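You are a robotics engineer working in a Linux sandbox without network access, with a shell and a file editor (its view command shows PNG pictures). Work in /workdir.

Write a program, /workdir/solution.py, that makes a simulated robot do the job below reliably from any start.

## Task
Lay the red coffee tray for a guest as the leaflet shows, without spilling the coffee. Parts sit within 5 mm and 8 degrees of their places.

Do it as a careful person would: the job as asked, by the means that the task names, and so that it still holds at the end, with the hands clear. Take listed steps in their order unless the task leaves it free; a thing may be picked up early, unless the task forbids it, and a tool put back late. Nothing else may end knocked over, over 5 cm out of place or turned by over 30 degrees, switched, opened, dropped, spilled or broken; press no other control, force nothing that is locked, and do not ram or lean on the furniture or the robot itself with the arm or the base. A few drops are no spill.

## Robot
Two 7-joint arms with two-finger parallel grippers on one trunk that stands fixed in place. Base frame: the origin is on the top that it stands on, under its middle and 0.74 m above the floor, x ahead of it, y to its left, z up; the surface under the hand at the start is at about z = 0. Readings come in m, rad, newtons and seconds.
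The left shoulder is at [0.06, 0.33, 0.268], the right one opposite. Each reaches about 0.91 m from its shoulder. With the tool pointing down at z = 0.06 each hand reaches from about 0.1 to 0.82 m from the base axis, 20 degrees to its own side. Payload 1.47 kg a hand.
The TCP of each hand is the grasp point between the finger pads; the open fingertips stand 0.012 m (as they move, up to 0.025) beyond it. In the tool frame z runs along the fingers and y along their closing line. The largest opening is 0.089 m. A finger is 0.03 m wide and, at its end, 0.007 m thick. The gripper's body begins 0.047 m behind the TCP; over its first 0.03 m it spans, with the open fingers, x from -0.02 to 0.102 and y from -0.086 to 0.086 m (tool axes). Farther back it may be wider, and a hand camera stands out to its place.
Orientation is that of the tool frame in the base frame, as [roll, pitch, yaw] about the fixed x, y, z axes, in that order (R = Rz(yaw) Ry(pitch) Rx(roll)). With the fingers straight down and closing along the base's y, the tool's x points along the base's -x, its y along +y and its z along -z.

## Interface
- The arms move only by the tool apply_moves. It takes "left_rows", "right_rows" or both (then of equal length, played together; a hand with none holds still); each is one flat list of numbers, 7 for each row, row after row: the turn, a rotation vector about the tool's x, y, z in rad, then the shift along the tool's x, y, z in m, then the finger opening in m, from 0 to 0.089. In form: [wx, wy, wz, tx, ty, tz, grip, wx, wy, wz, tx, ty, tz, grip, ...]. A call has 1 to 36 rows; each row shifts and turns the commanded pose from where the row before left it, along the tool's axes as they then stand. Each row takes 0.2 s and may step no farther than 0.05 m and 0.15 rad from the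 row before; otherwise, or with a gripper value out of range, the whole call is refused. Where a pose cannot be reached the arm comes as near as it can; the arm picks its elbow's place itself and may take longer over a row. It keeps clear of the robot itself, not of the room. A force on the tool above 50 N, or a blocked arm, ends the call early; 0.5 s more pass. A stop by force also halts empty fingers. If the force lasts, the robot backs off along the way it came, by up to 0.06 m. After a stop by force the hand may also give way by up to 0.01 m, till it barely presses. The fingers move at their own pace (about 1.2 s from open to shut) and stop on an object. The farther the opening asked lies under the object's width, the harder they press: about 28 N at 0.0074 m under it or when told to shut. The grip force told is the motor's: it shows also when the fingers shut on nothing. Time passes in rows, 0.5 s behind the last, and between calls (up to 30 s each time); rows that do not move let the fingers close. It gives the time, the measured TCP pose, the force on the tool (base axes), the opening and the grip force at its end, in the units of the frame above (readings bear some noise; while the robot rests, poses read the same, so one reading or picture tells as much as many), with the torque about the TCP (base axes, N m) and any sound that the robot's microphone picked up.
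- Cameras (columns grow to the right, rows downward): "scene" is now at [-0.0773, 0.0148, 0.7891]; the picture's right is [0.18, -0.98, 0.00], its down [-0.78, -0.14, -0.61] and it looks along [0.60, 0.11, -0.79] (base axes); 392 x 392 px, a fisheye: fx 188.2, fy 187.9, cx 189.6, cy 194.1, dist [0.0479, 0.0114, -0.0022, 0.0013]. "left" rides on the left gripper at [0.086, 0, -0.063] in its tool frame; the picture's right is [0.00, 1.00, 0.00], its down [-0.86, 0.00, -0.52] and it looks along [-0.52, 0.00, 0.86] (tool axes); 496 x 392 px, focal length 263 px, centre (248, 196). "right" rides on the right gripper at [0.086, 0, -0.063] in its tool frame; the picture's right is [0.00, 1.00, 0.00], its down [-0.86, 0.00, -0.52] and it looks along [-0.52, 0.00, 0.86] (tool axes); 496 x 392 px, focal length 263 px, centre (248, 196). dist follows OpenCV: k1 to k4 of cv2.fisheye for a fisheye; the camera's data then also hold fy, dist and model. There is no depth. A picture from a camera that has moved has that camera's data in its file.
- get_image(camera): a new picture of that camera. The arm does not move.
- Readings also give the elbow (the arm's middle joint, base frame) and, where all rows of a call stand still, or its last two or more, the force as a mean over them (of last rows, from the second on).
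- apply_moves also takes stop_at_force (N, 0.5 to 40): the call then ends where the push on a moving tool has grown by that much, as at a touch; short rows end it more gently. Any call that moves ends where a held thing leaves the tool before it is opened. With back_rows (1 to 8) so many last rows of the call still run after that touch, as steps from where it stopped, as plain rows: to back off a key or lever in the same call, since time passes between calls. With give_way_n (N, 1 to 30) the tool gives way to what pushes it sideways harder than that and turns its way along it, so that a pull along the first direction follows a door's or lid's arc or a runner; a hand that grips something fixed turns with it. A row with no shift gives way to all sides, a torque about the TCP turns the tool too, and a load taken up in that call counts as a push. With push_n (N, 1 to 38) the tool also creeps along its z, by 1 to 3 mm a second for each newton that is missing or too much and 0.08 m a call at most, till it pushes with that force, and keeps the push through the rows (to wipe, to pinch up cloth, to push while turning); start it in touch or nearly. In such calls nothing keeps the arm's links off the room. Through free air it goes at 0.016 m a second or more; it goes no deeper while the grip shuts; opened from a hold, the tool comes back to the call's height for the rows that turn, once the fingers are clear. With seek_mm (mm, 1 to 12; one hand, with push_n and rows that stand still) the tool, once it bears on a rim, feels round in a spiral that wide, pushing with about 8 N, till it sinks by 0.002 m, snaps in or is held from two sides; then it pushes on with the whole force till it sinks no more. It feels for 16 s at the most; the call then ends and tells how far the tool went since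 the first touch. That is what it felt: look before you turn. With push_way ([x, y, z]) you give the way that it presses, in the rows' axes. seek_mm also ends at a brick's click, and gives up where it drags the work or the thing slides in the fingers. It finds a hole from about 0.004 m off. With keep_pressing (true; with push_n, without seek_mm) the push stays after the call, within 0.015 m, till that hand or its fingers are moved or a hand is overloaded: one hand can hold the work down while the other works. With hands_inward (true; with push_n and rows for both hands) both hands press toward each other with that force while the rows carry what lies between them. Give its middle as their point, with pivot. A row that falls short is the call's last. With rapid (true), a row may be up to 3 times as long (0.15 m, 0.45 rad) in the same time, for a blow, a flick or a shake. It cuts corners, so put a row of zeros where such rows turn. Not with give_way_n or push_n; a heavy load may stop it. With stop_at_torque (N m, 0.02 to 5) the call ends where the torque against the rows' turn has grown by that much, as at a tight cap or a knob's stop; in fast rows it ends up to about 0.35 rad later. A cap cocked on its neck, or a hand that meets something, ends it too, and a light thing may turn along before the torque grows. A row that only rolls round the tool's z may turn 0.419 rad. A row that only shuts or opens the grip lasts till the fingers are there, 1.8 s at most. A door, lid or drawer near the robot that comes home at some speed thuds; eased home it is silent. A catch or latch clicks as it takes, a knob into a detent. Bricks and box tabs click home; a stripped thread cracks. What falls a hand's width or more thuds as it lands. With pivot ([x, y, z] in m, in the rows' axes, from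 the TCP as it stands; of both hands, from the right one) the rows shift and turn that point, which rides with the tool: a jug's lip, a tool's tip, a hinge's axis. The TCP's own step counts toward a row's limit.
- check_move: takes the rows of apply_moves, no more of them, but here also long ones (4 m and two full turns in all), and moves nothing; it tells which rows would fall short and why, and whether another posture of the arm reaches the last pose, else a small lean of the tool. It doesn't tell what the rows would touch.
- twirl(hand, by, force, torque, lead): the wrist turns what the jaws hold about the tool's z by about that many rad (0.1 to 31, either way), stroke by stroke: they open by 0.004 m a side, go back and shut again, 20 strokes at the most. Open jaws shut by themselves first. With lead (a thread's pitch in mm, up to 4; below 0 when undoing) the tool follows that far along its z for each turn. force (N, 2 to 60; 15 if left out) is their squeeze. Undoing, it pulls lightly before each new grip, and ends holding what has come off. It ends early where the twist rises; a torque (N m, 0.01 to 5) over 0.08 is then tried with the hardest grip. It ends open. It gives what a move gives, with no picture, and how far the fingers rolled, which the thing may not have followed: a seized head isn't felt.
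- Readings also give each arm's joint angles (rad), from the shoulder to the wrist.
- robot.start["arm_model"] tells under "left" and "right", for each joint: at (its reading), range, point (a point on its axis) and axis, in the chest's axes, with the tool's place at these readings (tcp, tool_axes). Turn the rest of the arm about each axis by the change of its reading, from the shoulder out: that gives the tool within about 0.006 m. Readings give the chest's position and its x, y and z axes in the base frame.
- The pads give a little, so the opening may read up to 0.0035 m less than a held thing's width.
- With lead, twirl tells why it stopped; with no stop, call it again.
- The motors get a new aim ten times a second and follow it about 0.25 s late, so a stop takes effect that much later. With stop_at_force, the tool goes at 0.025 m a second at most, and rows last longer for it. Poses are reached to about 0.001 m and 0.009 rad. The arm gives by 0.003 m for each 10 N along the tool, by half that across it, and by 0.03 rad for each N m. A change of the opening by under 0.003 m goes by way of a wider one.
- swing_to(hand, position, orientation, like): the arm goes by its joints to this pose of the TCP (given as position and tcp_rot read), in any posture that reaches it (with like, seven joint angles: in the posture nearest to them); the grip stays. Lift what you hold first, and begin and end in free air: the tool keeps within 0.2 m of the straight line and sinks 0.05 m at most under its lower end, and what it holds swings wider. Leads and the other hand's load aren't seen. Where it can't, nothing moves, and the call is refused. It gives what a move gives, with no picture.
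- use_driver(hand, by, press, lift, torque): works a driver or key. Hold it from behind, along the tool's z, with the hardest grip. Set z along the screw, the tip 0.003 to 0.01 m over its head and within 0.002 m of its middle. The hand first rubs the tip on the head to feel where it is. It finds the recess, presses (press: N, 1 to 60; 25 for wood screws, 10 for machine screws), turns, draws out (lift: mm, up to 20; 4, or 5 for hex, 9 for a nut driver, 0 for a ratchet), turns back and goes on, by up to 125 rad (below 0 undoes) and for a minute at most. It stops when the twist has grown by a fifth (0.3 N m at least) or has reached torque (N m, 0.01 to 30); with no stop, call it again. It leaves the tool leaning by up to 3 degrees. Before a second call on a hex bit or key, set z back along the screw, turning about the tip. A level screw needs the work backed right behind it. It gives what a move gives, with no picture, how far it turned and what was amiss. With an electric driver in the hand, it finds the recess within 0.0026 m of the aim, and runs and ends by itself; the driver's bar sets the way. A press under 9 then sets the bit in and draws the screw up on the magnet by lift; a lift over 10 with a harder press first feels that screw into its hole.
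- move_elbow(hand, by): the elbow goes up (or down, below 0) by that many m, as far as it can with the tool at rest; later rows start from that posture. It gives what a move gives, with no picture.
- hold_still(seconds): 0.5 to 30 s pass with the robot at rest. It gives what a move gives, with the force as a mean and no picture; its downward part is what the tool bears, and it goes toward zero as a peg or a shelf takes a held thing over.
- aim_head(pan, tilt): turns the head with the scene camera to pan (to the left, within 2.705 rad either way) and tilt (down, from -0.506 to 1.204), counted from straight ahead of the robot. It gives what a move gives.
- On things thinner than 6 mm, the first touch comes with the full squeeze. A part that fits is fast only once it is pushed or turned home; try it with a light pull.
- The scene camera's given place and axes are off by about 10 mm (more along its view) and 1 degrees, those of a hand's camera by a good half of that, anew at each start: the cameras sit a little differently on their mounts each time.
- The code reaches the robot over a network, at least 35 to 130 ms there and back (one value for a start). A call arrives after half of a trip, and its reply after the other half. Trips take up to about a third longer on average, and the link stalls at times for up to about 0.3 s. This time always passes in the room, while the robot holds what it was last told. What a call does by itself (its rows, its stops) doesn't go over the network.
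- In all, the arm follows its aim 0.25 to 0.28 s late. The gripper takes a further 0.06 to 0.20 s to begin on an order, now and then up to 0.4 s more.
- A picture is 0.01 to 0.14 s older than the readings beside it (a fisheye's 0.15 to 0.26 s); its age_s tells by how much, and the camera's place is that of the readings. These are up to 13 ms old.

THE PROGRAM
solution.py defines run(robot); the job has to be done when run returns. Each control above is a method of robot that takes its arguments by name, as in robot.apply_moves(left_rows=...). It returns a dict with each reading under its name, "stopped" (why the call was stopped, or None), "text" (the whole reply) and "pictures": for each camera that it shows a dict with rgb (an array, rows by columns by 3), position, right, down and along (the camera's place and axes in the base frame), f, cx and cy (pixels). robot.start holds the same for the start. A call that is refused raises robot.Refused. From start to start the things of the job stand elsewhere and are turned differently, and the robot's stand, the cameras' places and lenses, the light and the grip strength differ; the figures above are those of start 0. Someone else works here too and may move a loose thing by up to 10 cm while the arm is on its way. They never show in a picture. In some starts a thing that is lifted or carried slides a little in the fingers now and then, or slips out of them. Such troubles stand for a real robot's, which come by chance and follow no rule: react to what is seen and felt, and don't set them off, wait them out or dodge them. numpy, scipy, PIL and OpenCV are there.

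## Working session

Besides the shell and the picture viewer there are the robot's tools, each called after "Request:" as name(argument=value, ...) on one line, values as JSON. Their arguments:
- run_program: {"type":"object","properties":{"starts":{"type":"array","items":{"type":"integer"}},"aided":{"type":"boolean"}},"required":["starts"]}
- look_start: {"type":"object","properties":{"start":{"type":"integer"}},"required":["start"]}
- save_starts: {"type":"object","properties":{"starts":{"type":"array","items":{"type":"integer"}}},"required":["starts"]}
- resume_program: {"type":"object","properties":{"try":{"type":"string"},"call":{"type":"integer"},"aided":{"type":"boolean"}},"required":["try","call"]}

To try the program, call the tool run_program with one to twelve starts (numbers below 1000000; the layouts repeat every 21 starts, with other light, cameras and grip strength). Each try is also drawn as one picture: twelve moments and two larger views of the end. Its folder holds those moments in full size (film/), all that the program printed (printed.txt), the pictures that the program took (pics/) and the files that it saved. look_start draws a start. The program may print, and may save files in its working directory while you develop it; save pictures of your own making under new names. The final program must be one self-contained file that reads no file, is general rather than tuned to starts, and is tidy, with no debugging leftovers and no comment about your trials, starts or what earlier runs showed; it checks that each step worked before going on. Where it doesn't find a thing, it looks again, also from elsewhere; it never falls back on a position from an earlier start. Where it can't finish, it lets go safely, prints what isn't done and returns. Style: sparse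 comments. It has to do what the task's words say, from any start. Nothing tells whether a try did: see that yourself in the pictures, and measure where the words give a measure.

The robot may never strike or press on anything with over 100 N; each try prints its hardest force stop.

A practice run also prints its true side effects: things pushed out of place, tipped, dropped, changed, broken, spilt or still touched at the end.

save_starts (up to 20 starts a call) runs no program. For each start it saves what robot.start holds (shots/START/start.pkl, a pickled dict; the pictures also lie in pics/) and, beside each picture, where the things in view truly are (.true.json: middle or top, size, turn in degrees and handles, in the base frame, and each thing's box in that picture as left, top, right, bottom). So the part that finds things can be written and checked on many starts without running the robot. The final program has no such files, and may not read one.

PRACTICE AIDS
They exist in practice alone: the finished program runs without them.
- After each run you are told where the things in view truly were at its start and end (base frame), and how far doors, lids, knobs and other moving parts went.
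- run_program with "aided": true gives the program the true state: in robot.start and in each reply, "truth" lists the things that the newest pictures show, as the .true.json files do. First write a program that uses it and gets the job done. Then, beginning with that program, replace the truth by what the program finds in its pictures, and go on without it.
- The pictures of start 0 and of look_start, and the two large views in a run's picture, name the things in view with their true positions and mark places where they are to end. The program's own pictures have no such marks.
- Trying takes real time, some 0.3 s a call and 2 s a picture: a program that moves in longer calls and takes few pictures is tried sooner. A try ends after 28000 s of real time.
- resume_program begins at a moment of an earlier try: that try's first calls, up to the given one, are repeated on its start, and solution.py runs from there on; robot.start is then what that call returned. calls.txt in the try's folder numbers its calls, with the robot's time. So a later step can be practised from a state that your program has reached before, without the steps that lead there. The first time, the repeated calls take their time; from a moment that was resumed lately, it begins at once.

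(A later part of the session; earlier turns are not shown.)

```bash
cd /workdir; ls runs/010_start0; grep -v "survey\|calib" runs/010_start0/log.txt | sed -n '14,100p' | cut -c1-260 | sed 's/ q\[[^]]*\]//; s/  */ /g'
```

```text
calls.txt
film
film.png
log.txt
pics
printed.txt
shots.pkl
solution.py
 33.5 r swing<travel<run p[ 0.4199 -0.1209 0.2705] e[ 19.9 209.1 0.5] F[0.4 0. 0. ] w0.0886 g0.1 
 39.9 r swing<travel<run p[0.4594 0.0741 0.2066] e[ 39.4 194.1 -63.4] F[-0.1 -0.7 0.1] w0.0886 g0.0 
 43.0 r swing<travel<run p[0.4458 0.0938 0.1608] e[-13.6 19.3 -46.2] F[0.2 0. 0. ] w0.0886 g0.1 
 44.0 r play<move<travel p[0.4452 0.0934 0.1281] e[-0.4 -0. 1.1] F[0.2 0.5 0.5] w0.0886 g0.1 
 45.0 r play<move<travel p[0.4453 0.0939 0.1592] e[-0.3 0.5 -0.8] F[ 1.5 -0.2 -0.6] w0.0886 g0.0 
 47.3 r swing<travel<run p[0.4698 0.096 0.2067] e[24.2 2.6 46.7] F[-0.5 0.2 -0.6] w0.0886 g0.1 
 50.3 r swing<travel<run p[0.4942 0.0567 0.1606] e[ 24.5 -39.4 -46.4] F[ 0.1 0.3 -0.1] w0.0886 g0.2 
 51.1 r play<move<travel p[0.4938 0.0567 0.1494] e[-0.3 -0.3 1.7] F[ 0.4 1.1 -0.4] w0.0886 g0.1 
 52.0 r play<move<travel p[0.4941 0.0585 0.1608] e[0. 1.5 0.8] F[-0.5 -0.6 -0.5] w0.0886 g0.1 
 55.4 r swing<travel<run p[ 0.43 -0.0203 0.2402] e[-64.1 -77.3 80.2] F[-0.2 0. -0.1] w0.0886 g0.0 
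 picture 12 leaflet
plan saucer right 392 [1.138 1. 1. 0.041 0.541 0.077] [-0.27 0.83 0.01 1.49 0.54 1.48 -1.02]
 60.1 r swing<travel<lay p[ 0.5371 -0.2815 0.1603] e[ 107.1 -261.5 -79.7] F[-1. -0.4 0.4] w0.0886 g0.1 ([0.528, -0.272, 0.015], 80.0, 0) 
 60.9 r play<move<travel p[ 0.5368 -0.2805 0.1425] e[-0.1 1. 0.5] F[-1.1 1. 0.4] w0.0886 g0.0 ([0.528, -0.272, 0.015], 80.0, 0) 
 picture 13 saucer top
 61.7 r play<move<travel p[ 0.5376 -0.2794 0.1595] e[ 0.7 2.1 -0.5] F[-0.1 0.2 -0.1] w0.0886 g0.0 ([0.528, -0.272, 0.015], 80.0, 0) 
 64.0 r swing<travel<lay p[ 0.5718 -0.348 0.1599] e[ 34.9 -66.5 -0.1] F[-0.2 -0.7 0.8] w0.0886 g0.0 ([0.528, -0.272, 0.015], 80.0, 0) 
 64.9 r play<move<travel p[ 0.5724 -0.3461 0.1387] e[ 0.8 1.4 -0.6] F[-0.1 -0.8 -0.4] w0.0886 g0.1 ([0.528, -0.272, 0.015], 80.0, 0) 
 picture 14 saucer hover
 66.4 r play<move<lay p[ 0.5732 -0.3471 0.0605] e[ 1.6 0.4 -0.8] F[0.4 0.3 0.3] w0.0167 g0.1 ([0.528, -0.272, 0.015], 80.0, 0) 
 67.2 r play<set_grip<lay p[ 0.5731 -0.3472 0.0608] e[ 1.5 0.3 -0.5] F[-0.2 -0.5 -0.3] w0.0167 g0.0 ([0.528, -0.272, 0.015], 80.0, 0) 
 68.0 r play<settle<lay p[ 0.5722 -0.3475 0.0609] e[ 1.8 0.3 -0.7] F[-0.9 -0.9 0. ] w0.0167 g0.1 ([0.528, -0.272, 0.015], 80.0, 0) 
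 68.8 r play<settle<lay p[ 0.5709 -0.3468 0.0618] e[ 0.9 1. -0.1] F[-0.3 -0.1 0.1] w0.0167 g0.0 ([0.528, -0.272, 0.015], 80.0, 0) 
 69.5 r play<settle<lay p[ 0.5713 -0.3476 0.0618] e[0.8 0.8 0.3] F[-0.3 -0.6 0.1] w0.0167 g0.1 ([0.528, -0.272, 0.015], 80.0, 0) 
 picture 15 saucer near
 71.2 r play<feel<lay p[ 0.5705 -0.3499 0.0498] e[-0. -1.5 0.3] F[ 0.4 -0.2 0.3] w0.0167 g0.0 ([0.528, -0.272, 0.015], 80.0, 0) 
 72.0 r play<settle<lay p[ 0.5721 -0.3471 0.0499] e[ 0.7 -0.6 0.9] F[-0.2 0.2 0.2] w0.0167 g0.1 ([0.528, -0.272, 0.015], 80.0, 0) 
 72.8 r play<settle<lay p[ 0.5721 -0.3472 0.0485] e[ 1.1 -0.3 -0. ] F[-0.2 0.4 0.7] w0.0167 g0.2 ([0.528, -0.272, 0.015], 80.0, 0) 
 73.6 r play<settle<lay p[ 0.572 -0.3474 0.0495] e[ 1.4 -0.2 0.4] F[-0.2 0.4 1. ] w0.0167 g0.0 ([0.528, -0.272, 0.015], 80.0, 0) 
 75.3 r play<feel<lay p[ 0.5636 -0.3331 0.0342] e[1. 0.1 0.1] F[ 0.3 -0.8 -0.5] w0.0167 g0.0 ([0.528, -0.272, 0.015], 80.0, 0) 
 76.7 r play<set_grip<lay p[ 0.5636 -0.3332 0.0347] e[1. 0. 0.6] F[-0.4 0.2 2.1] w0.0065 g26.8 ([0.528, -0.272, 0.016], 80.0, 1) 
 picture 16 saucer held0
 78.6 r play<move<lay p[ 0.5621 -0.3338 0.0758] e[-0.5 -0.6 -1.5] F[-0.8 -0.1 -1.6] w0.0047 g26.7 ([0.528, -0.274, 0.046], 79.0, 11) 
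 picture 17 saucer held1
 83.1 r play<move<lay p[0.5056 0.0239 0.0776] e[ 0.1 -0.7 0.3] F[ 0.2 0.1 -1.7] w0.0047 g26.2 ([0.446, 0.058, 0.047], 109.0, 12) 
 picture 18 saucer held2
 84.2 r play<move<lay p[0.5052 0.0239 0.0638] e[-0.3 -0.7 -0.9] F[-0.4 0.2 -0.9] w0.0047 g26.4 ([0.446, 0.058, 0.034], 109.0, 12) 
 85.0 r play<settle<lay p[0.5042 0.0236 0.0657] e[-1.5 -1.5 0.1] F[ 0.1 0.3 -0.5] w0.0047 g26.0 ([0.445, 0.058, 0.035], 109.0, 12) 
 85.7 r play<settle<lay p[0.5061 0.0251 0.0654] e[-0.4 -0.6 0.4] F[-0.3 -0.2 -0.3] w0.0047 g26.3 ([0.447, 0.059, 0.035], 109.0, 12) 
 86.5 r play<settle<lay p[0.5046 0.0255 0.0644] e[-1.3 0.3 -0.4] F[ 0. 0.8 -0.8] w0.0047 g26.3 ([0.445, 0.059, 0.034], 109.0, 12) 
 87.3 r play<settle<lay p[0.5065 0.0243 0.0644] e[-0. -0.1 -0.8] F[-0.1 -0.4 -0.8] w0.0047 g26.3 ([0.447, 0.058, 0.034], 109.0, 12) 
 90.1 r play<feel<lay p[0.5091 0.0244 0.0381] e[ 2.6 -0. 2.9] F[ 1.8 -1.6 6. ] w0.006 g27.1 ([0.447, 0.059, 0.017], 111.0, 3) 
 92.5 r play<set_grip<lay p[0.5085 0.0248 0.0394] e[2. 0.4 4.2] F[-0.1 -0.7 -0.7] w0.018 g0.0 ([0.447, 0.059, 0.017], 110.0, 3) 
 94.3 r play<move<lay p[0.52 0.0154 0.0505] e[-0.6 -1.2 0.2] F[ 0.6 -0.1 -0.6] w0.018 g0.0 ([0.447, 0.059, 0.017], 110.0, 3) 
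 95.3 r play<move<lay p[0.521 0.0157 0.062 ] e[ 0.4 -0.9 -0.3] F[-0.6 0. -0.2] w0.018 g0.1 ([0.447, 0.059, 0.017], 110.0, 3) 
 picture 19 saucer left
 96.6 r play<move<lay p[0.5209 0.0167 0.1217] e[ 0.3 0.1 -0.6] F[-0.2 -1.1 0.1] w0.0846 g0.1 ([0.447, 0.059, 0.017], 110.0, 3) 
 97.6 r play<move<travel p[0.5186 0.017 0.161 ] e[-2. 0.4 1. ] F[ 0.5 -0.2 0.4] w0.0888 g0.0 ([0.447, 0.059, 0.017], 110.0, 3) 
 99.3 r swing<travel<lay p[0.4486 0.0468 0.1602] e[-72. 30.2 0.2] F[ 0.7 -0.4 -0.4] w0.0888 g0.0 ([0.447, 0.059, 0.017], 110.0, 3) 
 100.1 r play<move<travel p[0.4478 0.0473 0.1424] e[-1. 0.5 0.4] F[ 0.3 -0.2 0.3] w0.0888 g0.0 ([0.447, 0.059, 0.017], 110.0, 3) 
 picture 20 saucer check
plan cup right 25 [0.652 0.579 1. 0.017 0.611 0.095] [ 0.07 -0.22 -0. 2.84 -0. 0.52 -0.21]
 101.1 r play<move<travel p[0.4471 0.0469 0.1584] e[-1.7 0.1 -1.6] F[0.4 0.1 0. ] w0.0888 g0.0 ([0.374, -0.306, 0.04], 16.0, 1) 
 103.2 r swing<travel<lay p[ 0.362 -0.3098 0.1505] e[ -86.8 -356.6 -9.5] F[-0.2 -0.6 -0.1] w0.0888 g0.0 ([0.374, -0.306, 0.04], 16.0, 1) 
 picture 21 cup hover
 104.2 r play<move<lay p[ 0.3618 -0.31 0.0994] e[-0.2 -0.6 -1.1] F[-0.1 -0.9 0.2] w0.0888 g0.0 ([0.374, -0.306, 0.04], 16.0, 1) 
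 105.0 r play<set_grip<lay p[ 0.3617 -0.31 0.0998] e[-0.3 -0.6 -0.7] F[ 0.1 0. -0.2] w0.0888 g0.0 ([0.374, -0.306, 0.04], 16.0, 1) 
 105.8 r play<settle<lay p[ 0.3617 -0.31 0.0998] e[-0.5 -1. -1.3] F[-0.2 0.1 0.9] w0.0888 g0.0 ([0.374, -0.306, 0.04], 16.0, 1) 
 106.6 r play<settle<lay p[ 0.3626 -0.3083 0.102 ] e[0.2 0.3 0.4] F[ 0.2 -0.2 -0.6] w0.0888 g0.0 ([0.374, -0.306, 0.04], 16.0, 1) 
 107.4 r play<settle<lay p[ 0.3623 -0.3099 0.1005] e[ 0.4 -0.4 0.1] F[ 0.2 -0.5 -1.2] w0.0888 g0.0 ([0.374, -0.306, 0.04], 16.0, 1) 
 108.2 r play<settle<lay p[ 0.3623 -0.3098 0.1006] e[ 0.6 -0.7 0.2] F[-0.3 0.4 -1.1] w0.0888 g0.1 ([0.374, -0.306, 0.04], 16.0, 1) 
 picture 22 cup near
 110.9 r play<feel<lay p[ 0.3625 -0.3093 0.0598] e[ 0.8 -0.2 -0.6] F[-0.5 0.2 0. ] w0.0888 g0.0 ([0.374, -0.306, 0.04], 16.0, 1) 
 112.6 r play<set_grip<lay p[ 0.3623 -0.3093 0.0599] e[ 0.6 -0.2 -0.5] F[ 0.9 -1. -0.1] w0.0828 g27.2 ([0.374, -0.306, 0.04], 16.0, 1) 
 picture 23 cup held0
 114.2 r play<move<lay p[ 0.3622 -0.3082 0.0948] e[ 0.5 0.9 -0.2] F[ 0.4 0.6 -3.4] w0.0828 g27.5 ([0.374, -0.305, 0.074], 16.0, 1) 
 picture 24 cup held1
 120.3 r play<move<lay p[0.4467 0.0594 0.0945] e[-0.5 0.1 -0.5] F[-0.1 -0.1 -3.4] w0.0828 g27.2 ([0.455, 0.068, 0.074], 51.0, 1) 
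 picture 25 cup held2
 121.6 r play<move<lay p[0.4458 0.0593 0.073 ] e[-1.4 -0. -0.4] F[ 0.8 -0.3 -3.6] w0.0828 g27.3 ([0.454, 0.068, 0.053], 51.0, 1) 
 122.4 r play<settle<lay p[0.4473 0.0593 0.0734] e[-1. -0.1 -0.3] F[ 0.7 -0.4 -3.4] w0.0828 g26.7 ([0.455, 0.069, 0.053], 51.0, 1) 
 124.3 r play<feel<lay p[0.4485 0.0596 0.0672] e[ 0.2 0.2 11.5] F[-0.7 -0.7 -1.8] w0.0828 g27.0 ([0.457, 0.069, 0.047], 51.0, 1) stopped in row 7 (right hand): the force on the tool changed
 125.3 r play<set_grip<lay p[0.4487 0.0597 0.0675] e[0.2 0.1 0.3] F[-0.3 -0.5 -0.5] w0.0887 g0.0 ([0.456, 0.069, 0.046], 49.0, 3) 
 127.3 r play<move<lay p[0.4479 0.0604 0.1077] e[-0.6 0.8 0.5] F[ 0.1 -0.6 0.3] w0.0887 g0.0 ([0.456, 0.069, 0.046], 49.0, 3) 
 picture 26 cup left
 128.6 r play<move<lay p[0.4472 0.0599 0.1669] e[-1.3 0.3 -0.3] F[ 0. -1.4 -1.2] w0.0887 g0.0 ([0.456, 0.069, 0.046], 49.0, 3) 
 picture 27 cup check
plan milk right 47 [0.769 0.844 0.723 0.041 1.588 0.063] [ 1.14 0.95 -0. 1.16 0. 1.04 0.96]
 130.8 r swing<travel<lay p[0.3459 0.2864 0.1597] e[-102.6 226.8 -7.5] F[-0.4 -0.2 -0.2] w0.0887 g0.1 ([0.346, 0.286, 0.029], 0.0, 0) 
 131.8 r play<move<travel p[0.3476 0.2857 0.1329] e[ 1.6 -0.3 0.5] F[-0.6 -0.5 0. ] w0.0887 g0.0 ([0.346, 0.286, 0.029], 0.0, 0) 
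 picture 28 milk hover
 132.9 r play<move<lay p[0.344 0.2854 0.09 ] e[-2. -0.6 0.6] F[ 0.2 -0.1 0.8] w0.0541 g0.1 ([0.346, 0.286, 0.029], 0.0, 0) 
 133.7 r play<set_grip<lay p[0.3441 0.2852 0.0903] e[-1.9 -0.8 0.9] F[-0.7 -0.1 -0.6] w0.0541 g0.1 ([0.346, 0.286, 0.029], 0.0, 0) 
 134.4 r play<settle<lay p[0.3456 0.2858 0.0895] e[-1.9 -0.8 0.8] F[-0.3 -0.3 0.5] w0.0541 g0.1 ([0.346, 0.286, 0.029], 0.0, 0) 
 picture 29 milk near
 137.3 r play<feel<lay p[0.3488 0.2862 0.0408] e[ 1.3 -0.4 -0.9] F[ 1. -0.3 0.2] w0.0541 g0.1 ([0.346, 0.286, 0.029], 0.0, 0) 
 138.7 r play<set_grip<lay p[0.3481 0.2861 0.0411] e[ 0.6 -0.5 -0.6] F[ 0.6 0.6 -0.2] w0.0336 g28.1 ([0.345, 0.286, 0.029], 0.0, 0) 
```

View /workdir/runs/010_start0/film.png

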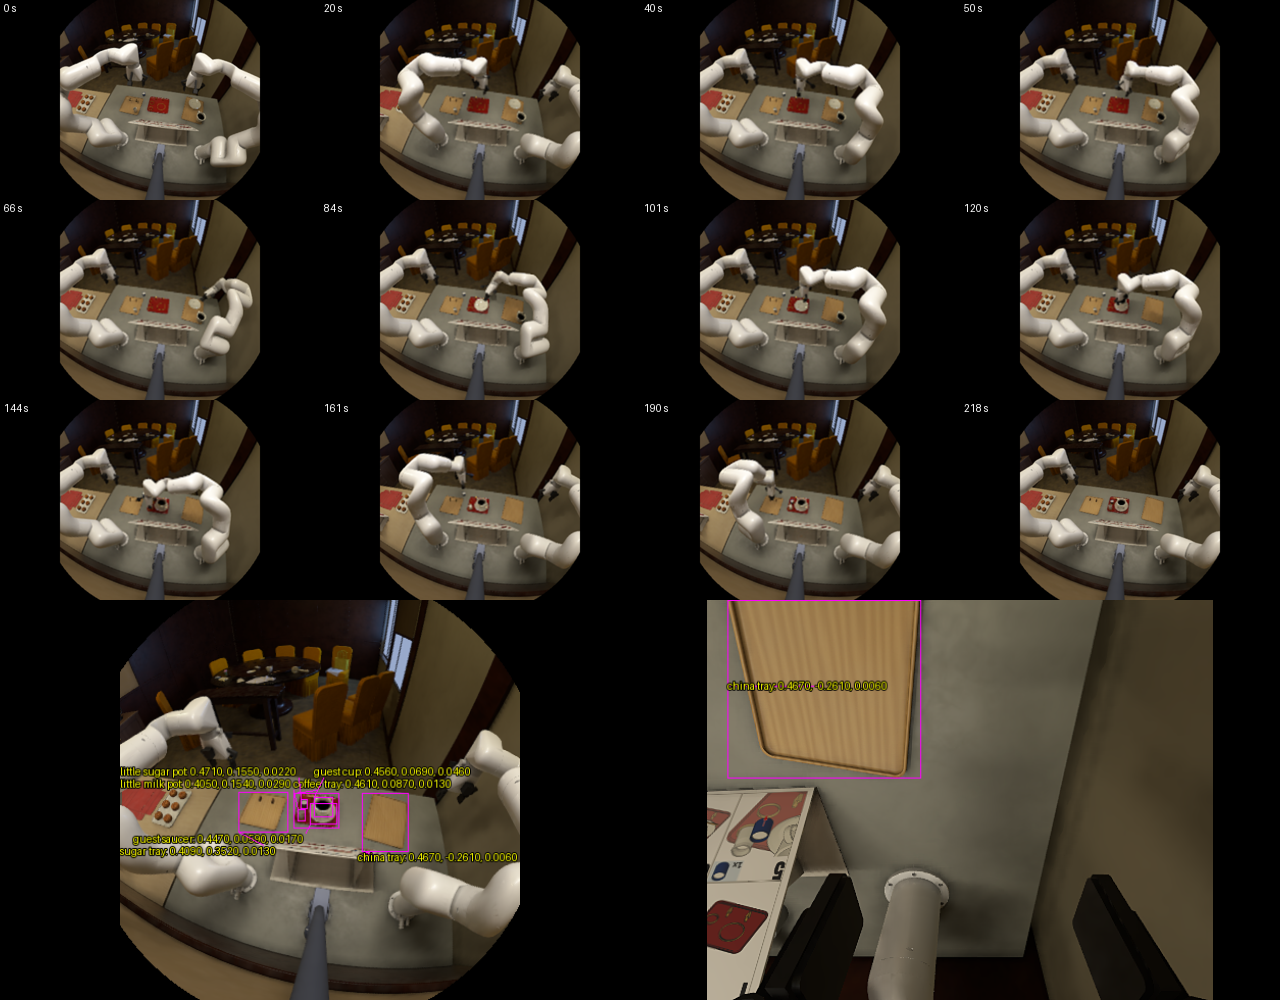

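```bash
cd /workdir; ls; ls dev runs; cat dev/p1_motion.py
```

```text
dev
pics
runs
shots
solution.py
start0
dev:
cam.py
kin.py
lib0.py
lib1.py
m_left.png
m_right.png
m_scene.png
mont.py
p0_dev.py
p1_motion.py
p3_job_aided.py
v.png
v2.png

runs:
002_start1
003_start0
004_start0
004_start1
004_start2
004_start3
004_start4
004_start5
005_start0
006_start0
007_start0
008_start0
009_start0
010_start0
"""Lays the red coffee tray as its leaflet shows: saucer, cup, milk pot, sugar pot, stirrer."""
from collections import namedtuple

import cv2
import numpy as np
from scipy import ndimage, optimize
from scipy.spatial.transform import Rotation

UP = np.array([0.0, 0.0, 1.0])
FLOOR = 0.005
OPEN = 0.089

# The leaflet's view from above, in the tray's frame: x, y, height of the foot, turn.
PLACES = {
    "saucer": (-0.028, 0.018, FLOOR, 0.0),
    "cup": (-0.028, 0.018, FLOOR + 0.004, np.radians(-40)),
    "milk": (0.068, 0.056, FLOOR, 0.0),
    "sugar": (0.068, -0.012, FLOOR, 0.0),
    "stirrer": (0.0, -0.066, 0.019, 0.0),
}
# Turn after which a part looks the same again; 0 for a round one.
PERIOD = {"saucer": 0.0, "cup": 2 * np.pi, "milk": 2 * np.pi, "sugar": 0.0, "stirrer": np.pi}
ROUND = {"saucer": (0.065, 0.020), "cup": (0.042, 0.069), "milk": (0.017, 0.048), "sugar": (0.017, 0.034)}
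TRAYS = {"tray": (0.100, 0.090), "china tray": (0.100, 0.140), "sugar tray": (0.100, 0.100)}
RESTS = {"tray": -0.066, "sugar tray": -0.055}
LEAFLET = (0.21, 0.306, np.radians(30))  # half width, length of the face, lean


class Trouble(Exception):
    pass


class Pose(namedtuple("Pose", "p R")):
    def __matmul__(self, other):
        return Pose(self.p + self.R @ other.p, self.R @ other.R)

    def inverse(self):
        return Pose(-self.R.T @ self.p, self.R.T)

    def out(self, points):
        return np.asarray(points) @ self.R.T + self.p

    def into(self, points):
        return (np.asarray(points) - self.p) @ self.R

    def shifted(self, by):
        return Pose(self.p + by, self.R)

    def at_height(self, z):
        return self.shifted(UP * (z - self.p[2]))

    @property
    def yaw(self):
        return np.arctan2(self.R[1, 0], self.R[0, 0])

    @property
    def tilt(self):
        return np.arccos(np.clip(self.R[2, 2], -1, 1))


def rot(v):
    return cv2.Rodrigues(np.asarray(v, float))[0]


def rotvec(R):
    return Rotation.from_matrix(R).as_rotvec()


def flat(x, y, z=0.0, yaw=0.0):
    return Pose(np.array([x, y, z], float), rot(UP * yaw))


def pointing_down(yaw, lean=0.0):
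    return rot(UP * yaw) @ np.diag([1.0, -1.0, -1.0]) @ rot([0, -lean, 0])


def wrap(angle, period=2 * np.pi):
    return (angle + period / 2) % period - period / 2 if period else 0.0 * angle


def circle(radius, z, n):
    a = np.arange(n) * 2 * np.pi / n
    return np.column_stack([radius * np.cos(a), radius * np.sin(a), np.full(n, z)])


def line(a, b, shares, turn=None):
    """Poses on the way from a to b; turn is the rotation vector in base axes."""
    turn = rotvec(b.R @ a.R.T) if turn is None else turn
    rest = rotvec(b.R @ (rot(turn) @ a.R).T)
    return [Pose(a.p + s * (b.p - a.p), rot(s * rest) @ rot(s * turn) @ a.R) for s in shares]


# ---------------------------------------------------------------- clearances

def tip(width):
    """How far the fingertips stand beyond the TCP at this opening."""
    return np.sqrt(0.055 ** 2 - (width / 2 - 0.009) ** 2) - 0.030


def hand_shape(width):
    """Spheres (x, y, z, radius) in the tool frame that cover fingers, body and camera."""
    w, t = width / 2, tip(width)
    half = [(x, w + y, t - z, 0) for x in (-0.016, -0.008, 0, 0.008, 0.016)
            for y, z in ((0, 0), (0.007, 0), (0.012, 0.011), (0.012, 0.02), (0.012, 0.03), (0.017, 0.04))]
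    half += [(x, w + y, t - z, 0) for x in (-0.012, 0.012)
             for y, z in ((0.025, 0.047), (0.034, 0.054), (0.042, 0.06), (0.05, 0.066))]
    half += [(x * s, y, z, 0) for s in (-1, 0, 1) for y in (0.0, 0.027, 0.053)
             for x, z in ((0.028, -0.048), (0.034, -0.09), (0.037, -0.14))]
    half += [(-0.056, 0.016, -0.083, 0), (-0.056, 0.016, -0.122, 0)]
    middle = [(0.09, 0, -0.074, 0.022), (0.06, 0, -0.105, 0.012), (0, 0, -0.19, 0.055), (0, 0, -0.25, 0.055)]
    return np.array(half + [(x, -y, z, r) for x, y, z, r in half] + middle)


def part_shape(name):
    if name == "stirrer":
        return np.column_stack([np.linspace(-0.07, 0.07, 15), np.zeros((15, 2))])
    radius, height = ROUND[name]
    foot = {"saucer": 0.033, "cup": 0.03}.get(name, radius)
    points = [circle(foot, 0, 12), circle(radius, height, 24), circle((foot + radius) / 2, height / 2, 16)]
    return np.vstack(points + ([[0.067, 0, 0.045], [0.05, 0, 0.018]] if name == "cup" else []))


def outside(a, b):
    return np.hypot(np.maximum(a, 0), np.maximum(b, 0)) + np.minimum(np.maximum(a, b), 0)


def off_box(x, y, half_x, half_y, corner=0.0):
    return outside(abs(x) - half_x + corner, abs(y) - half_y + corner) - corner


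def distance(points, things):
    """Distance of each point from the table, the walls and the given things."""
    d = np.minimum(points[:, 2], np.minimum(points[:, 0] + 0.17, points[:, 1] + 0.59))
    for name, pose in things.items():
        x, y, z = pose.into(points).T
        if name in TRAYS:
            edge = off_box(x, y, *TRAYS[name], 0.015)
            d = np.minimum(d, np.minimum(outside(edge, z - FLOOR), outside(abs(edge + 0.004) - 0.004, z - 0.012)))
        if name in RESTS:
            d = np.minimum(d, outside(off_box(abs(x) - 0.035, y - RESTS[name], 0.004, 0.011), z - 0.026))
        if name == "tray":
            for part, radius in (("saucer", 0.037), ("milk", 0.02), ("sugar", 0.02)):
                ring = abs(np.hypot(x - PLACES[part][0], y - PLACES[part][1]) - radius) - 0.002
                d = np.minimum(d, outside(ring, z - 0.009))
        if name in ROUND:
            d = np.minimum(d, outside(np.hypot(x, y) - ROUND[name][0], z - ROUND[name][1]))
        if name == "cup":
            d = np.minimum(d, outside(off_box(x - 0.05, y, 0.018, 0.007), z - 0.061))
        if name == "stirrer":
            d = np.minimum(d, outside(off_box(x, y, 0.07, 0.003), z - 0.002))
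        if name == "leaflet":
            half, length, lean = LEAFLET
            face = np.maximum(x * np.cos(lean) + z * np.sin(lean), -x - 0.2)
            behind = np.hypot(np.maximum(abs(x + length * np.sin(lean)) - 0.01, 0), z - length * np.cos(lean))
            over = z - length * np.cos(lean) > np.maximum(x + length * np.sin(lean), 0) * np.tan(lean)
            d = np.minimum(d, outside(np.where(over, behind, face), abs(y) - half))
    return d


def gap(spheres, poses, things):
    points = np.vstack([pose.out(spheres[:, :3]) for pose in poses])
    radii = np.tile(spheres[:, 3], len(poses)) if spheres.shape[1] > 3 else 0.0
    return (distance(points, things) - radii).min()


# ---------------------------------------------------------------- arms

class Arm:
    def __init__(self, robot, hand):
        self.robot, self.hand = robot, hand
        model = robot.start["arm_model"][hand]
        chest = np.array(robot.start["chest position"])
        self.at, self.range = np.array(model["at"]), np.array(model["range"])
        self.points = np.array(model["point"]) + chest
        self.axes = np.array([a / np.linalg.norm(a) for a in np.array(model["axis"])])
        self.tool = Pose(np.array(model["tcp"]) + chest, np.array(model["tool_axes"]).T)
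        self.sense = np.sign(self.axes[0, 2])
        self.side = np.sign(self.points[0, 1])
        self.grip = OPEN
        self.read(robot.start)
        self.aim = self.pose

    def read(self, reply):
        def get(key):
            return np.array(reply[f"{self.hand}_{key}"], float)
        self.pose = Pose(get("position"), Rotation.from_euler("xyz", get("tcp_rot")).as_matrix())
        self.joints, self.width, self.force = get("joint angles"), float(get("width")), get("wrist_force")
        self.stopped = reply.get("stopped")
        trace(self, reply)  # DEV

    def forward(self, q):
        R, shift = np.eye(3), np.zeros(3)
        points, axes = np.empty((7, 3)), np.empty((7, 3))
        for i in range(7):
            points[i], axes[i] = R @ self.points[i] + shift, R @ self.axes[i]
            R = R @ rot(self.axes[i] * (q[i] - self.at[i]))
            shift = points[i] - R @ self.points[i]
        return points, axes, Pose(shift, R) @ self.tool

    def solve(self, pose, q, first=0):
        """Joints for the pose by least change from q; joints before `first` stay."""
        q = np.array(q, float)
        for _ in range(40):
            points, axes, now = self.forward(q)
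            miss = np.r_[pose.p - now.p, 0.3 * cv2.Rodrigues(pose.R @ now.R.T)[0].ravel()]
            if np.linalg.norm(miss) < 1e-3:
                return q
            J = np.vstack([np.cross(axes, now.p - points).T, 0.3 * axes.T])[:, first:]
            step = J.T @ np.linalg.solve(J @ J.T + 1e-4 * np.eye(6), miss)
            q[first:] += step * min(1.0, 0.4 / abs(step).max())
        return None

    def posture(self, pose):
        """Elbow-up joints for the pose. The left shoulder's bulge is kept turned away from the middle."""
        wrist = pose.p - 0.25 * pose.R[:, 2] - self.points[0]
        bearing = np.arctan2(wrist[1], wrist[0]) * self.sense
        first = max(bearing, 0.5) if self.side > 0 else bearing
        q = np.array([first, 0.1, bearing - first, 1.8, 0.0, 1.3, 0.0])
        rest = self.forward(q)[2].R.T @ pose.R
        q[6] = np.arctan2(rest[1, 0] - rest[0, 1], rest[0, 0] + rest[1, 1]) * self.sense
        q = self.solve(pose, q, first=1)
        if q is not None:
            q[6] = wrap(q[6])
        return q

    def ease(self, q, things):
        """Above 0 where the posture is clear of things, joint limits and singular poses."""
        if q is None:
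            return -1.0
        points, axes, _ = self.forward(q)
        shoulder, elbow, wrist = points[1], points[3], points[5]
        upper = (points[2] - shoulder) / np.linalg.norm(points[2] - shoulder)
        spheres = [(*(shoulder + upper * s - axes[1] * 0.085), 0.045) for s in (0.0, 0.05, 0.1, 0.14)]
        spheres += [(*(shoulder + upper * s), 0.05) for s in (0.1, 0.15, 0.2, 0.25)]
        spheres += [(*(elbow + (wrist - elbow) * s), 0.075) for s in (0.0, 0.25, 0.5, 0.75, 1.0)]
        spheres = np.array(spheres)
        room = (distance(spheres[:, :3], things) - spheres[:, 3]).min()
        limits = np.minimum(q - self.range[:, 0], self.range[:, 1] - q).min() - 0.15
        return min(room, 0.1 * limits, 0.1 * (q[3] - 0.7), 0.1 * (q[5] - 0.25))

    def rehearse(self, q, poses, things):
        """The least ease on the way through the poses."""
        least = self.ease(q, things)
        for pose in poses:
            if least < -0.02:
                break
            q = self.solve(pose, q)
            least = min(least, self.ease(q, things))
        return least

    def swing(self, pose):
        q = self.posture(pose)
        if q is None:
            raise Trouble(f"the {self.hand} arm cannot reach {pose.p.round(2)}")
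        angles = Rotation.from_matrix(pose.R).as_euler("xyz")
        try:
            self.read(self.robot.swing_to(hand=self.hand, position=pose.p.tolist(),
                                          orientation=angles.tolist(), like=q.tolist()))
        except self.robot.Refused as why:
            raise Trouble(f"the {self.hand} arm finds no way: {why}")
        self.aim = self.pose if self.stopped else pose
        if self.stopped:
            raise Trouble(self.stopped)

    def play(self, poses, **options):
        """Runs through the poses, a row each; false where the robot stopped early."""
        for first in range(0, len(poses), 36):
            rows = []
            for pose in poses[first:first + 36]:
                step = self.aim.inverse() @ pose
                rows += [*rotvec(step.R), *step.p, self.grip]
                self.aim = pose
            self.read(self.robot.apply_moves(**{f"{self.hand}_rows": [float(v) for v in rows]}, **options))
            if self.stopped:
                self.aim = self.pose
                return False
        return True

    def move(self, pose, step=0.04, turn=None):
        """A straight move that starts and ends softly."""
        angle = np.linalg.norm(rotvec(pose.R @ self.aim.R.T) if turn is None else turn)
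        n = int(np.ceil(1.57 * max(np.linalg.norm(pose.p - self.aim.p) / step, angle / 0.14, 0.1)))
        return self.play(line(self.aim, pose, (1 - np.cos(np.linspace(0, np.pi, n + 1)[1:])) / 2, turn))

    def feel(self, pose, force, step=0.003):
        """A slow straight move that ends at a touch; true where it met nothing."""
        n = int(np.ceil(np.linalg.norm(pose.p - self.aim.p) / step)) + 1
        return self.play(line(self.aim, pose, np.linspace(0, 1, n + 1)[1:]), stop_at_force=force)

    def set_grip(self, width):
        self.grip = width
        self.play([self.aim])

    def settle(self, pose, point=(0.0, 0.0, 0.0), within=0.0005):
        """Brings a point of the tool to where it lies in the pose; returns what the aim had to add."""
        for _ in range(4):
            miss = pose.out(point) - self.pose.out(point)
            if np.linalg.norm(miss[:2]) < within and abs(miss[2]) < 2 * within:
                break
            self.play([self.aim.shifted(0.8 * np.clip(miss, -0.005, 0.005))])
        return self.aim.p - pose.p
```

```bash
cd /workdir; cat dev/p0_dev.py; cat dev/p3_job_aided.py; cat dev/cam.py
```

```text
# dev helpers
import pickle, sys, time
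LOG = {"shots": [], "truth": {}, "lines": []}
NAMES = {"coffee tray": "tray", "guest saucer": "saucer", "guest cup": "cup", "little milk pot": "milk", "little sugar pot": "sugar",
         "birch stirrer": "stirrer", "china tray": "china tray", "sugar tray": "sugar tray", "coffee service leaflet": "leaflet"}
np.set_printoptions(precision=4, suppress=True, linewidth=200)
def note_truth(reply):
    for t in reply.get("truth") or []:
        if t["name"] in NAMES:
            LOG["truth"][NAMES[t["name"]]] = t
def true_pose(name, t=None):
    t = t or LOG["truth"].get(name)
    if t is None: return None
    c, yaw = np.array(t["centre"]), np.radians(t["yaw"])
    if name == "leaflet":
        return flat(c[0], c[1], 0, yaw - np.pi / 2) @ flat(0.0965, 0)
    p = flat(c[0], c[1], c[2] - t["size"][2] / 2, yaw)
    return p @ flat(-0.0125, 0) if name == "cup" else p
def dbg(*a):
    LOG["lines"].append(" ".join(str(x) for x in a))
def trace(arm, reply):
    note_truth(reply)
    if not hasattr(arm, "aim"): return
    f = sys._getframe(2); who = []
    while f and len(who) < 3: who.append(f.f_code.co_name); f = f.f_back
    held = LOG.get("now"); t = LOG["truth"].get(held)
    extra = [l for l in reply["text"].split("\n") if "sound" in l or "hear" in l or "micro" in l]
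    dbg(f"{reply['t']:6.1f} {arm.hand[0]} {'<'.join(who):38s} p{arm.pose.p} e{((arm.pose.p - arm.aim.p) * 1000).round(1)} q{arm.joints.round(2)} F{arm.force} w{arm.width} g{reply[arm.hand + '_grasp_force']}",
        (t["centre"], t["yaw"], t["tilt"]) if t else "", (reply.get("stopped") or "")[:150], *extra)
def trace_shot(arm, reply, tag):
    note_truth(reply)
    LOG["shots"].append(dict(tag=tag, hand=arm.hand, p=arm.pose.p, R=arm.pose.R, width=arm.width, truth=dict(LOG["truth"])))
    dbg(f"       picture {len(LOG['shots']) - 1} {tag}")
def finish():
    pickle.dump(LOG["shots"], open("shots.pkl", "wb"))
    open("log.txt", "w").write("\n".join(LOG["lines"]) + "\n")


# ---------------------------------------------------------------- grasps

Plan = namedtuple("Plan", "arm grasp pick place turn height")
# Opening to come with, opening to let go, width of the part where it is held.
JAWS = {"saucer": (0.017, 0.018, 0.004), "cup": (OPEN, OPEN, 0.084), "milk": (0.054, 0.046, 0.034),
        "sugar": (0.054, 0.046, 0.034), "stirrer": (0.02, 0.014, 0.006)}
TIPS_OVER_FOOT = {"cup": 0.041, "milk": 0.013, "sugar": 0.011, "stirrer": -0.004}
PINCH = np.radians(43)


def grasps(name):
    """Tool poses in the part's frame; those of one list can stand in for each other by the part's symmetry."""
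    turns = np.radians(np.arange(0, 360, 10))
    if name == "saucer":
        along, across = -np.array([np.cos(PINCH), 0, np.sin(PINCH)]), np.array([-np.sin(PINCH), 0, np.cos(PINCH)])
        p = np.array([0.064, 0, 0.0185]) + along * (0.012 - tip(0.004)) + across * 0.003
        rolls = [np.column_stack([np.cross(y, along), y, along]) for y in (across, -across)]
        return [[flat(0, 0, 0, a) @ Pose(p, R) for a in turns] for R in rolls]
    reach = tip(JAWS[name][2])
    if name == "stirrer":
        leaning = [rot([lean, 0, 0]) @ pointing_down(0) for lean in np.radians([0, 12, -12])]
        return [[flat(0, 0, 0, a) @ Pose(UP * 0.001 - R[:, 2] * (reach - 0.005), R) for a in (0, np.pi)]
                for R in leaning]
    poses = [Pose(UP * (TIPS_OVER_FOOT[name] + reach), pointing_down(a)) for a in turns]
    if name == "cup":
        poses = [g for g in poses if abs(g.R[0, 1]) < 0.55]
    return [poses] if name == "sugar" else [[g] for g in poses]


def backed_off(name, pose):
    return pose.shifted(-0.022 * pose.R[:, 2]) if name == "saucer" else pose


class Job:
    def __init__(self, robot):
        self.robot = robot
        self.arms = [Arm(robot, "left"), Arm(robot, "right")]
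        self.things = {}

    def shot(self, arm, tag):
        r = self.robot.get_image(camera=arm.hand)
        trace_shot(arm, r, tag)

    def others(self, name):
        return {k: v for k, v in self.things.items() if k != name}

    def travel(self, arm, pose):
        if arm.aim.p[2] < 0.15:
            arm.move(arm.aim.at_height(0.16))
        if pose.p[2] < 0.15:
            arm.swing(pose.at_height(0.16))
            arm.move(pose)
        else:
            arm.swing(pose)

    def park(self, arm):
        self.travel(arm, Pose(np.array([0.40, 0.02 + 0.44 * arm.side, 0.3]), pointing_down(0)))

    def use(self, arm):
        for other in self.arms:
            if other is not arm and other.aim.p[1] * other.side < 0.41 or other is not arm and other.aim.p[2] < 0.29:
                self.park(other)

    def over(self, arm, point, yaw, height, slant=0.35, lean=0.0):
        R = pointing_down(yaw, lean)
        camera = point + UP * height + rot(UP * yaw)[:, 0] * height * np.tan(slant)
        return Pose(camera - R @ [0.086, 0, -0.063], R)

    def bearing(self, arm, point):
        d = point - arm.points[0]
        return np.arctan2(d[1], d[0])

    def rate(self, arm, name, pose, room):
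        """0 to 1: how freely hand and arm can stand at a grasp or a setting down."""
        q = arm.posture(pose) if room > 0 else None
        return min(room, arm.ease(q, self.others(name)) / 0.03, 1.0), q

    def room(self, name, pose, width):
        shape, things = hand_shape(width), self.others(name)
        if name == "saucer":
            low = shape[:, 2] > -0.047
            poses = [pose, backed_off(name, pose)]
            return min((gap(shape[low], [p.shifted(UP * 0.005) for p in poses], things) - 0.002) / 0.003,
                       gap(shape[~low], poses, things) / 0.012)
        return gap(shape, [pose, pose.shifted(UP * 0.01)], things) / 0.01

    def way(self, name, grasp, a, b, turn):
        """The lowest height at which hand and part pass over everything from a to b."""
        part = grasp.inverse().out(part_shape(name))
        load = np.vstack([hand_shape(JAWS[name][2]), np.column_stack([part, np.zeros(len(part))])])
        things = self.others(name)
        extra = 0.022 if name == "saucer" else 0.0
        for z in max(a.p[2], b.p[2]) + np.arange(0.016, 0.12, 0.005):
            if gap(load, line(a.at_height(z), b.at_height(z), np.linspace(0, 1, 40), turn), things) > 0.012:
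                return z + extra
        return None

    def plan(self, name, goal):
        options = []
        for group in grasps(name):
            picks = [(g, self.things[name] @ g) for g in group]
            picks = [(g, p, self.room(name, p, JAWS[name][0])) for g, p in picks]
            places = [(goal @ g, self.room(name, goal @ g, JAWS[name][1])) for g in group]
            for arm in self.arms:
                ends = [(p, *self.rate(arm, name, p, room)) for p, room in places]
                for g, pick, room in picks:
                    first, q0 = self.rate(arm, name, pick, room)
                    for place, last, q1 in ends:
                        if min(first, last) > 0:
                            turn = np.arctan2(*(place.R @ pick.R.T)[[1, 0], 0])
                            worth = min(first, last) + 0.1 * (first + last) - 0.03 * abs(q1 - q0).sum() - 0.02 * max(abs(q0[6]), abs(q1[6]))
                            worth -= 0.3 * abs(g.R[0, 1]) * (name == "cup")
                            options.append((worth, arm, g, pick, place, turn, q0, first, last))
        for worth, arm, g, pick, place, turn, q0, first, last in sorted(options, key=lambda o: -o[0])[:60]:
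            for angle in (turn, turn - np.copysign(2 * np.pi, turn)):
                z = self.way(name, g, pick, place, UP * angle)
                if z is None:
                    continue
                poses = line(pick.at_height(z), place.at_height(z), np.linspace(0, 1, 16), UP * angle)
                ease = arm.rehearse(q0, poses + [place], self.others(name))
                if ease > 0.004:
                    dbg("plan", name, arm.hand, len(options), np.round([worth, first, last, ease, angle, z], 3), q0.round(2))
                    return Plan(arm, g, pick, place, angle, z)
        raise Trouble(f"no way to carry the {name}")

    def lay(self, name):
        LOG["now"] = name
        goal = self.things["tray"] @ flat(*PLACES[name])
        if name == "cup":
            goal = goal.shifted((self.things["saucer"].p - goal.p) * [1, 1, 0])
        self.things[name] = true_pose(name)
        for _ in range(3):
            plan = self.plan(name, goal)
            arm = plan.arm
            self.use(arm)
            wide, loose, held = JAWS[name]
            if name == "saucer":
                arm.grip = OPEN
                self.travel(arm, self.over(arm, self.things[name].p, self.bearing(arm, self.things[name].p) + 2.2, 0.2))
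                self.shot(arm, "saucer top")
            start = backed_off(name, plan.pick)
            self.travel(arm, start.shifted(UP * 0.09))
            self.shot(arm, name + " hover")
            seen = true_pose(name)
            moved = np.linalg.norm(seen.p - self.things[name].p) > 0.003
            self.things[name] = seen
            if not moved:
                break
            print(name, "moved")
        arm.grip = wide
        top = 0.0 if name in ("saucer", "stirrer") else ROUND[name][1] - TIPS_OVER_FOOT[name]
        near = start.shifted(UP * (top + 0.012))
        arm.move(near)
        arm.set_grip(wide)
        bias = arm.settle(near)
        self.shot(arm, name + " near")
        if name == "saucer":
            arm.feel(start.shifted(bias), 6)
            bias = arm.settle(start)
        arm.feel(plan.pick.shifted(bias), 6, 0.005)
        arm.set_grip(0.0)
        grasp = self.things[name].inverse() @ arm.pose
        self.shot(arm, name + " held0")
        arm.move(arm.aim.at_height(plan.height), 0.012)
        self.shot(arm, name + " held1")
        place = Pose(plan.place.p, plan.place.R) @ (plan.grasp.inverse() @ Pose(grasp.p, plan.grasp.R))
        arm.move(place.at_height(plan.height), 0.022 if name == "cup" else 0.03, UP * plan.turn)
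        self.shot(arm, name + " held2")
        low = place.shifted(UP * (0.03 if name == "saucer" else 0.01))
        arm.move(low, 0.012)
        bias = arm.settle(low, grasp.inverse().p)
        if name == "saucer":
            arm.feel(place.shifted(bias), 9)
        elif name == "stirrer":
            arm.feel(place.shifted(bias + UP * 0.0005), 3, 0.002)
        else:
            arm.feel(place.shifted(bias - UP * 0.008), 3 if name != "cup" else 5, 0.0015)
        arm.set_grip(loose)
        if name == "saucer":
            arm.move(backed_off(name, arm.aim), 0.006)
        arm.move(arm.aim.shifted(UP * (top + 0.012)), 0.01)
        self.shot(arm, name + " left")
        arm.grip = OPEN if name != "stirrer" else loose
        arm.move(arm.aim.shifted(UP * 0.06))
        arm.grip = OPEN
        if name == "saucer":
            self.travel(arm, self.over(arm, goal.p, self.bearing(arm, goal.p) + 1.2, 0.2))
        self.shot(arm, name + " check")
        self.things[name] = true_pose(name)
        off = goal.inverse() @ self.things[name]
        print(name, arm.hand, "off", (off.p * 1000).round(1), round(np.degrees(wrap(off.yaw, PERIOD[name])), 1), LOG["truth"][name]["tilt"])

    def run(self):
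        for arm in self.arms:
            for x, y, yaw in ((0.40, 0.33, np.pi + 0.25 * arm.side), (0.42, 0.12, np.pi + 0.1 * arm.side)):
                self.travel(arm, Pose(np.array([x, y * arm.side, 0.27]), pointing_down(yaw + (0.1 if y > 0.3 else 0) * arm.side)))
                self.shot(arm, "survey")
            self.things = {n: true_pose(n) for n in LOG["truth"]}
            tray = self.things["tray"].p
            b = self.bearing(arm, tray)
            if arm.side > 0:
                self.park(self.arms[1])
            for turn, height, lean in ((2.5 * arm.side, 0.27, 0), (1.2 * arm.side, 0.19, 0), (0, 0.27, 0), (-1.6 * arm.side, 0.23, -0.25)):
                pose = self.over(arm, tray, b + turn, height, 0.35 + lean, lean)
                e = arm.ease(arm.posture(pose), self.things)
                if e < 0:
                    print("skip view", arm.hand, turn, e); continue
                self.travel(arm, pose)
                self.shot(arm, "calib")
            if arm.side < 0:
                self.travel(arm, Pose(np.array([0.43, -0.02, 0.24]), pointing_down(0, 0.45)))
                self.shot(arm, "leaflet")
            else:
                self.park(arm)
        self.things = {n: true_pose(n) for n in LOG["truth"]}
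        lf = self.things["leaflet"]
        for name in PLACES:
            self.lay(name)
        arm = self.arms[0]
        self.use(arm)
        tray = self.things["tray"].p
        self.travel(arm, self.over(arm, tray, self.bearing(arm, tray) + 1.2, 0.27))
        self.shot(arm, "final")
        self.park(arm)
        print("leaflet moved", (true_pose("leaflet").p - lf.p).round(3))


def run(robot):
    try:
        Job(robot).run()
    finally:
        finish()
import json, numpy as np, cv2
from PIL import Image
def load(f):
    f=f.replace('.png','').replace('.json','')
    c=json.load(open(f+'.json')); c['rgb']=np.array(Image.open(f+'.png').convert('RGB'))
    for k in ('position','right','down','along'): c[k]=np.array(c[k])
    return c
def ray(c,u,v):
    d=c['along']+c['right']*(u-c['cx'])/c['f']+c['down']*(v-c['cy'])/c['f']; return d/np.linalg.norm(d)
def onz(c,u,v,z):
    d=ray(c,u,v); return c['position']+d*(z-c['position'][2])/d[2]
def tri(obs):
    A=np.zeros((3,3));b=np.zeros(3)
    for c,u,v in obs:
        d=ray(c,u,v);M=np.eye(3)-np.outer(d,d);A+=M;b+=M@c['position']
    return np.linalg.solve(A,b)
def proj(c,P):
    d=np.asarray(P)-c['position']; z=d@c['along']
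    return np.stack([c['cx']+c['f']*(d@c['right'])/z,c['cy']+c['f']*(d@c['down'])/z],-1)
def mont(ims,cols,out,scale=1):
    ims=[cv2.resize(i,None,fx=scale,fy=scale,interpolation=cv2.INTER_CUBIC if scale>1 else cv2.INTER_AREA) for i in ims]
    H=max(i.shape[0] for i in ims);W=max(i.shape[1] for i in ims)
    m=np.zeros((H*((len(ims)+cols-1)//cols),W*cols,3),np.uint8)
    for k,i in enumerate(ims):
        if i.ndim==2: i=np.dstack([i]*3)
        m[k//cols*H:k//cols*H+i.shape[0],k%cols*W:k%cols*W+i.shape[1]]=i
    Image.fromarray(m).save(out)
def ortho(c,xy,yaw,z,half,res,img=None):
    n=int(round(half/res)); g=np.arange(-n,n+1)*res
    X,Y=np.meshgrid(g,-g); co,si=np.cos(yaw),np.sin(yaw)
    P=np.stack([xy[0]+co*X-si*Y,xy[1]+si*X+co*Y,np.full_like(X,z)],-1)
    uv=proj(c,P).astype(np.float32)
    return cv2.remap(c['rgb'] if img is None else img,uv[...,0]-.5,uv[...,1]-.5,cv2.INTER_CUBIC)
```

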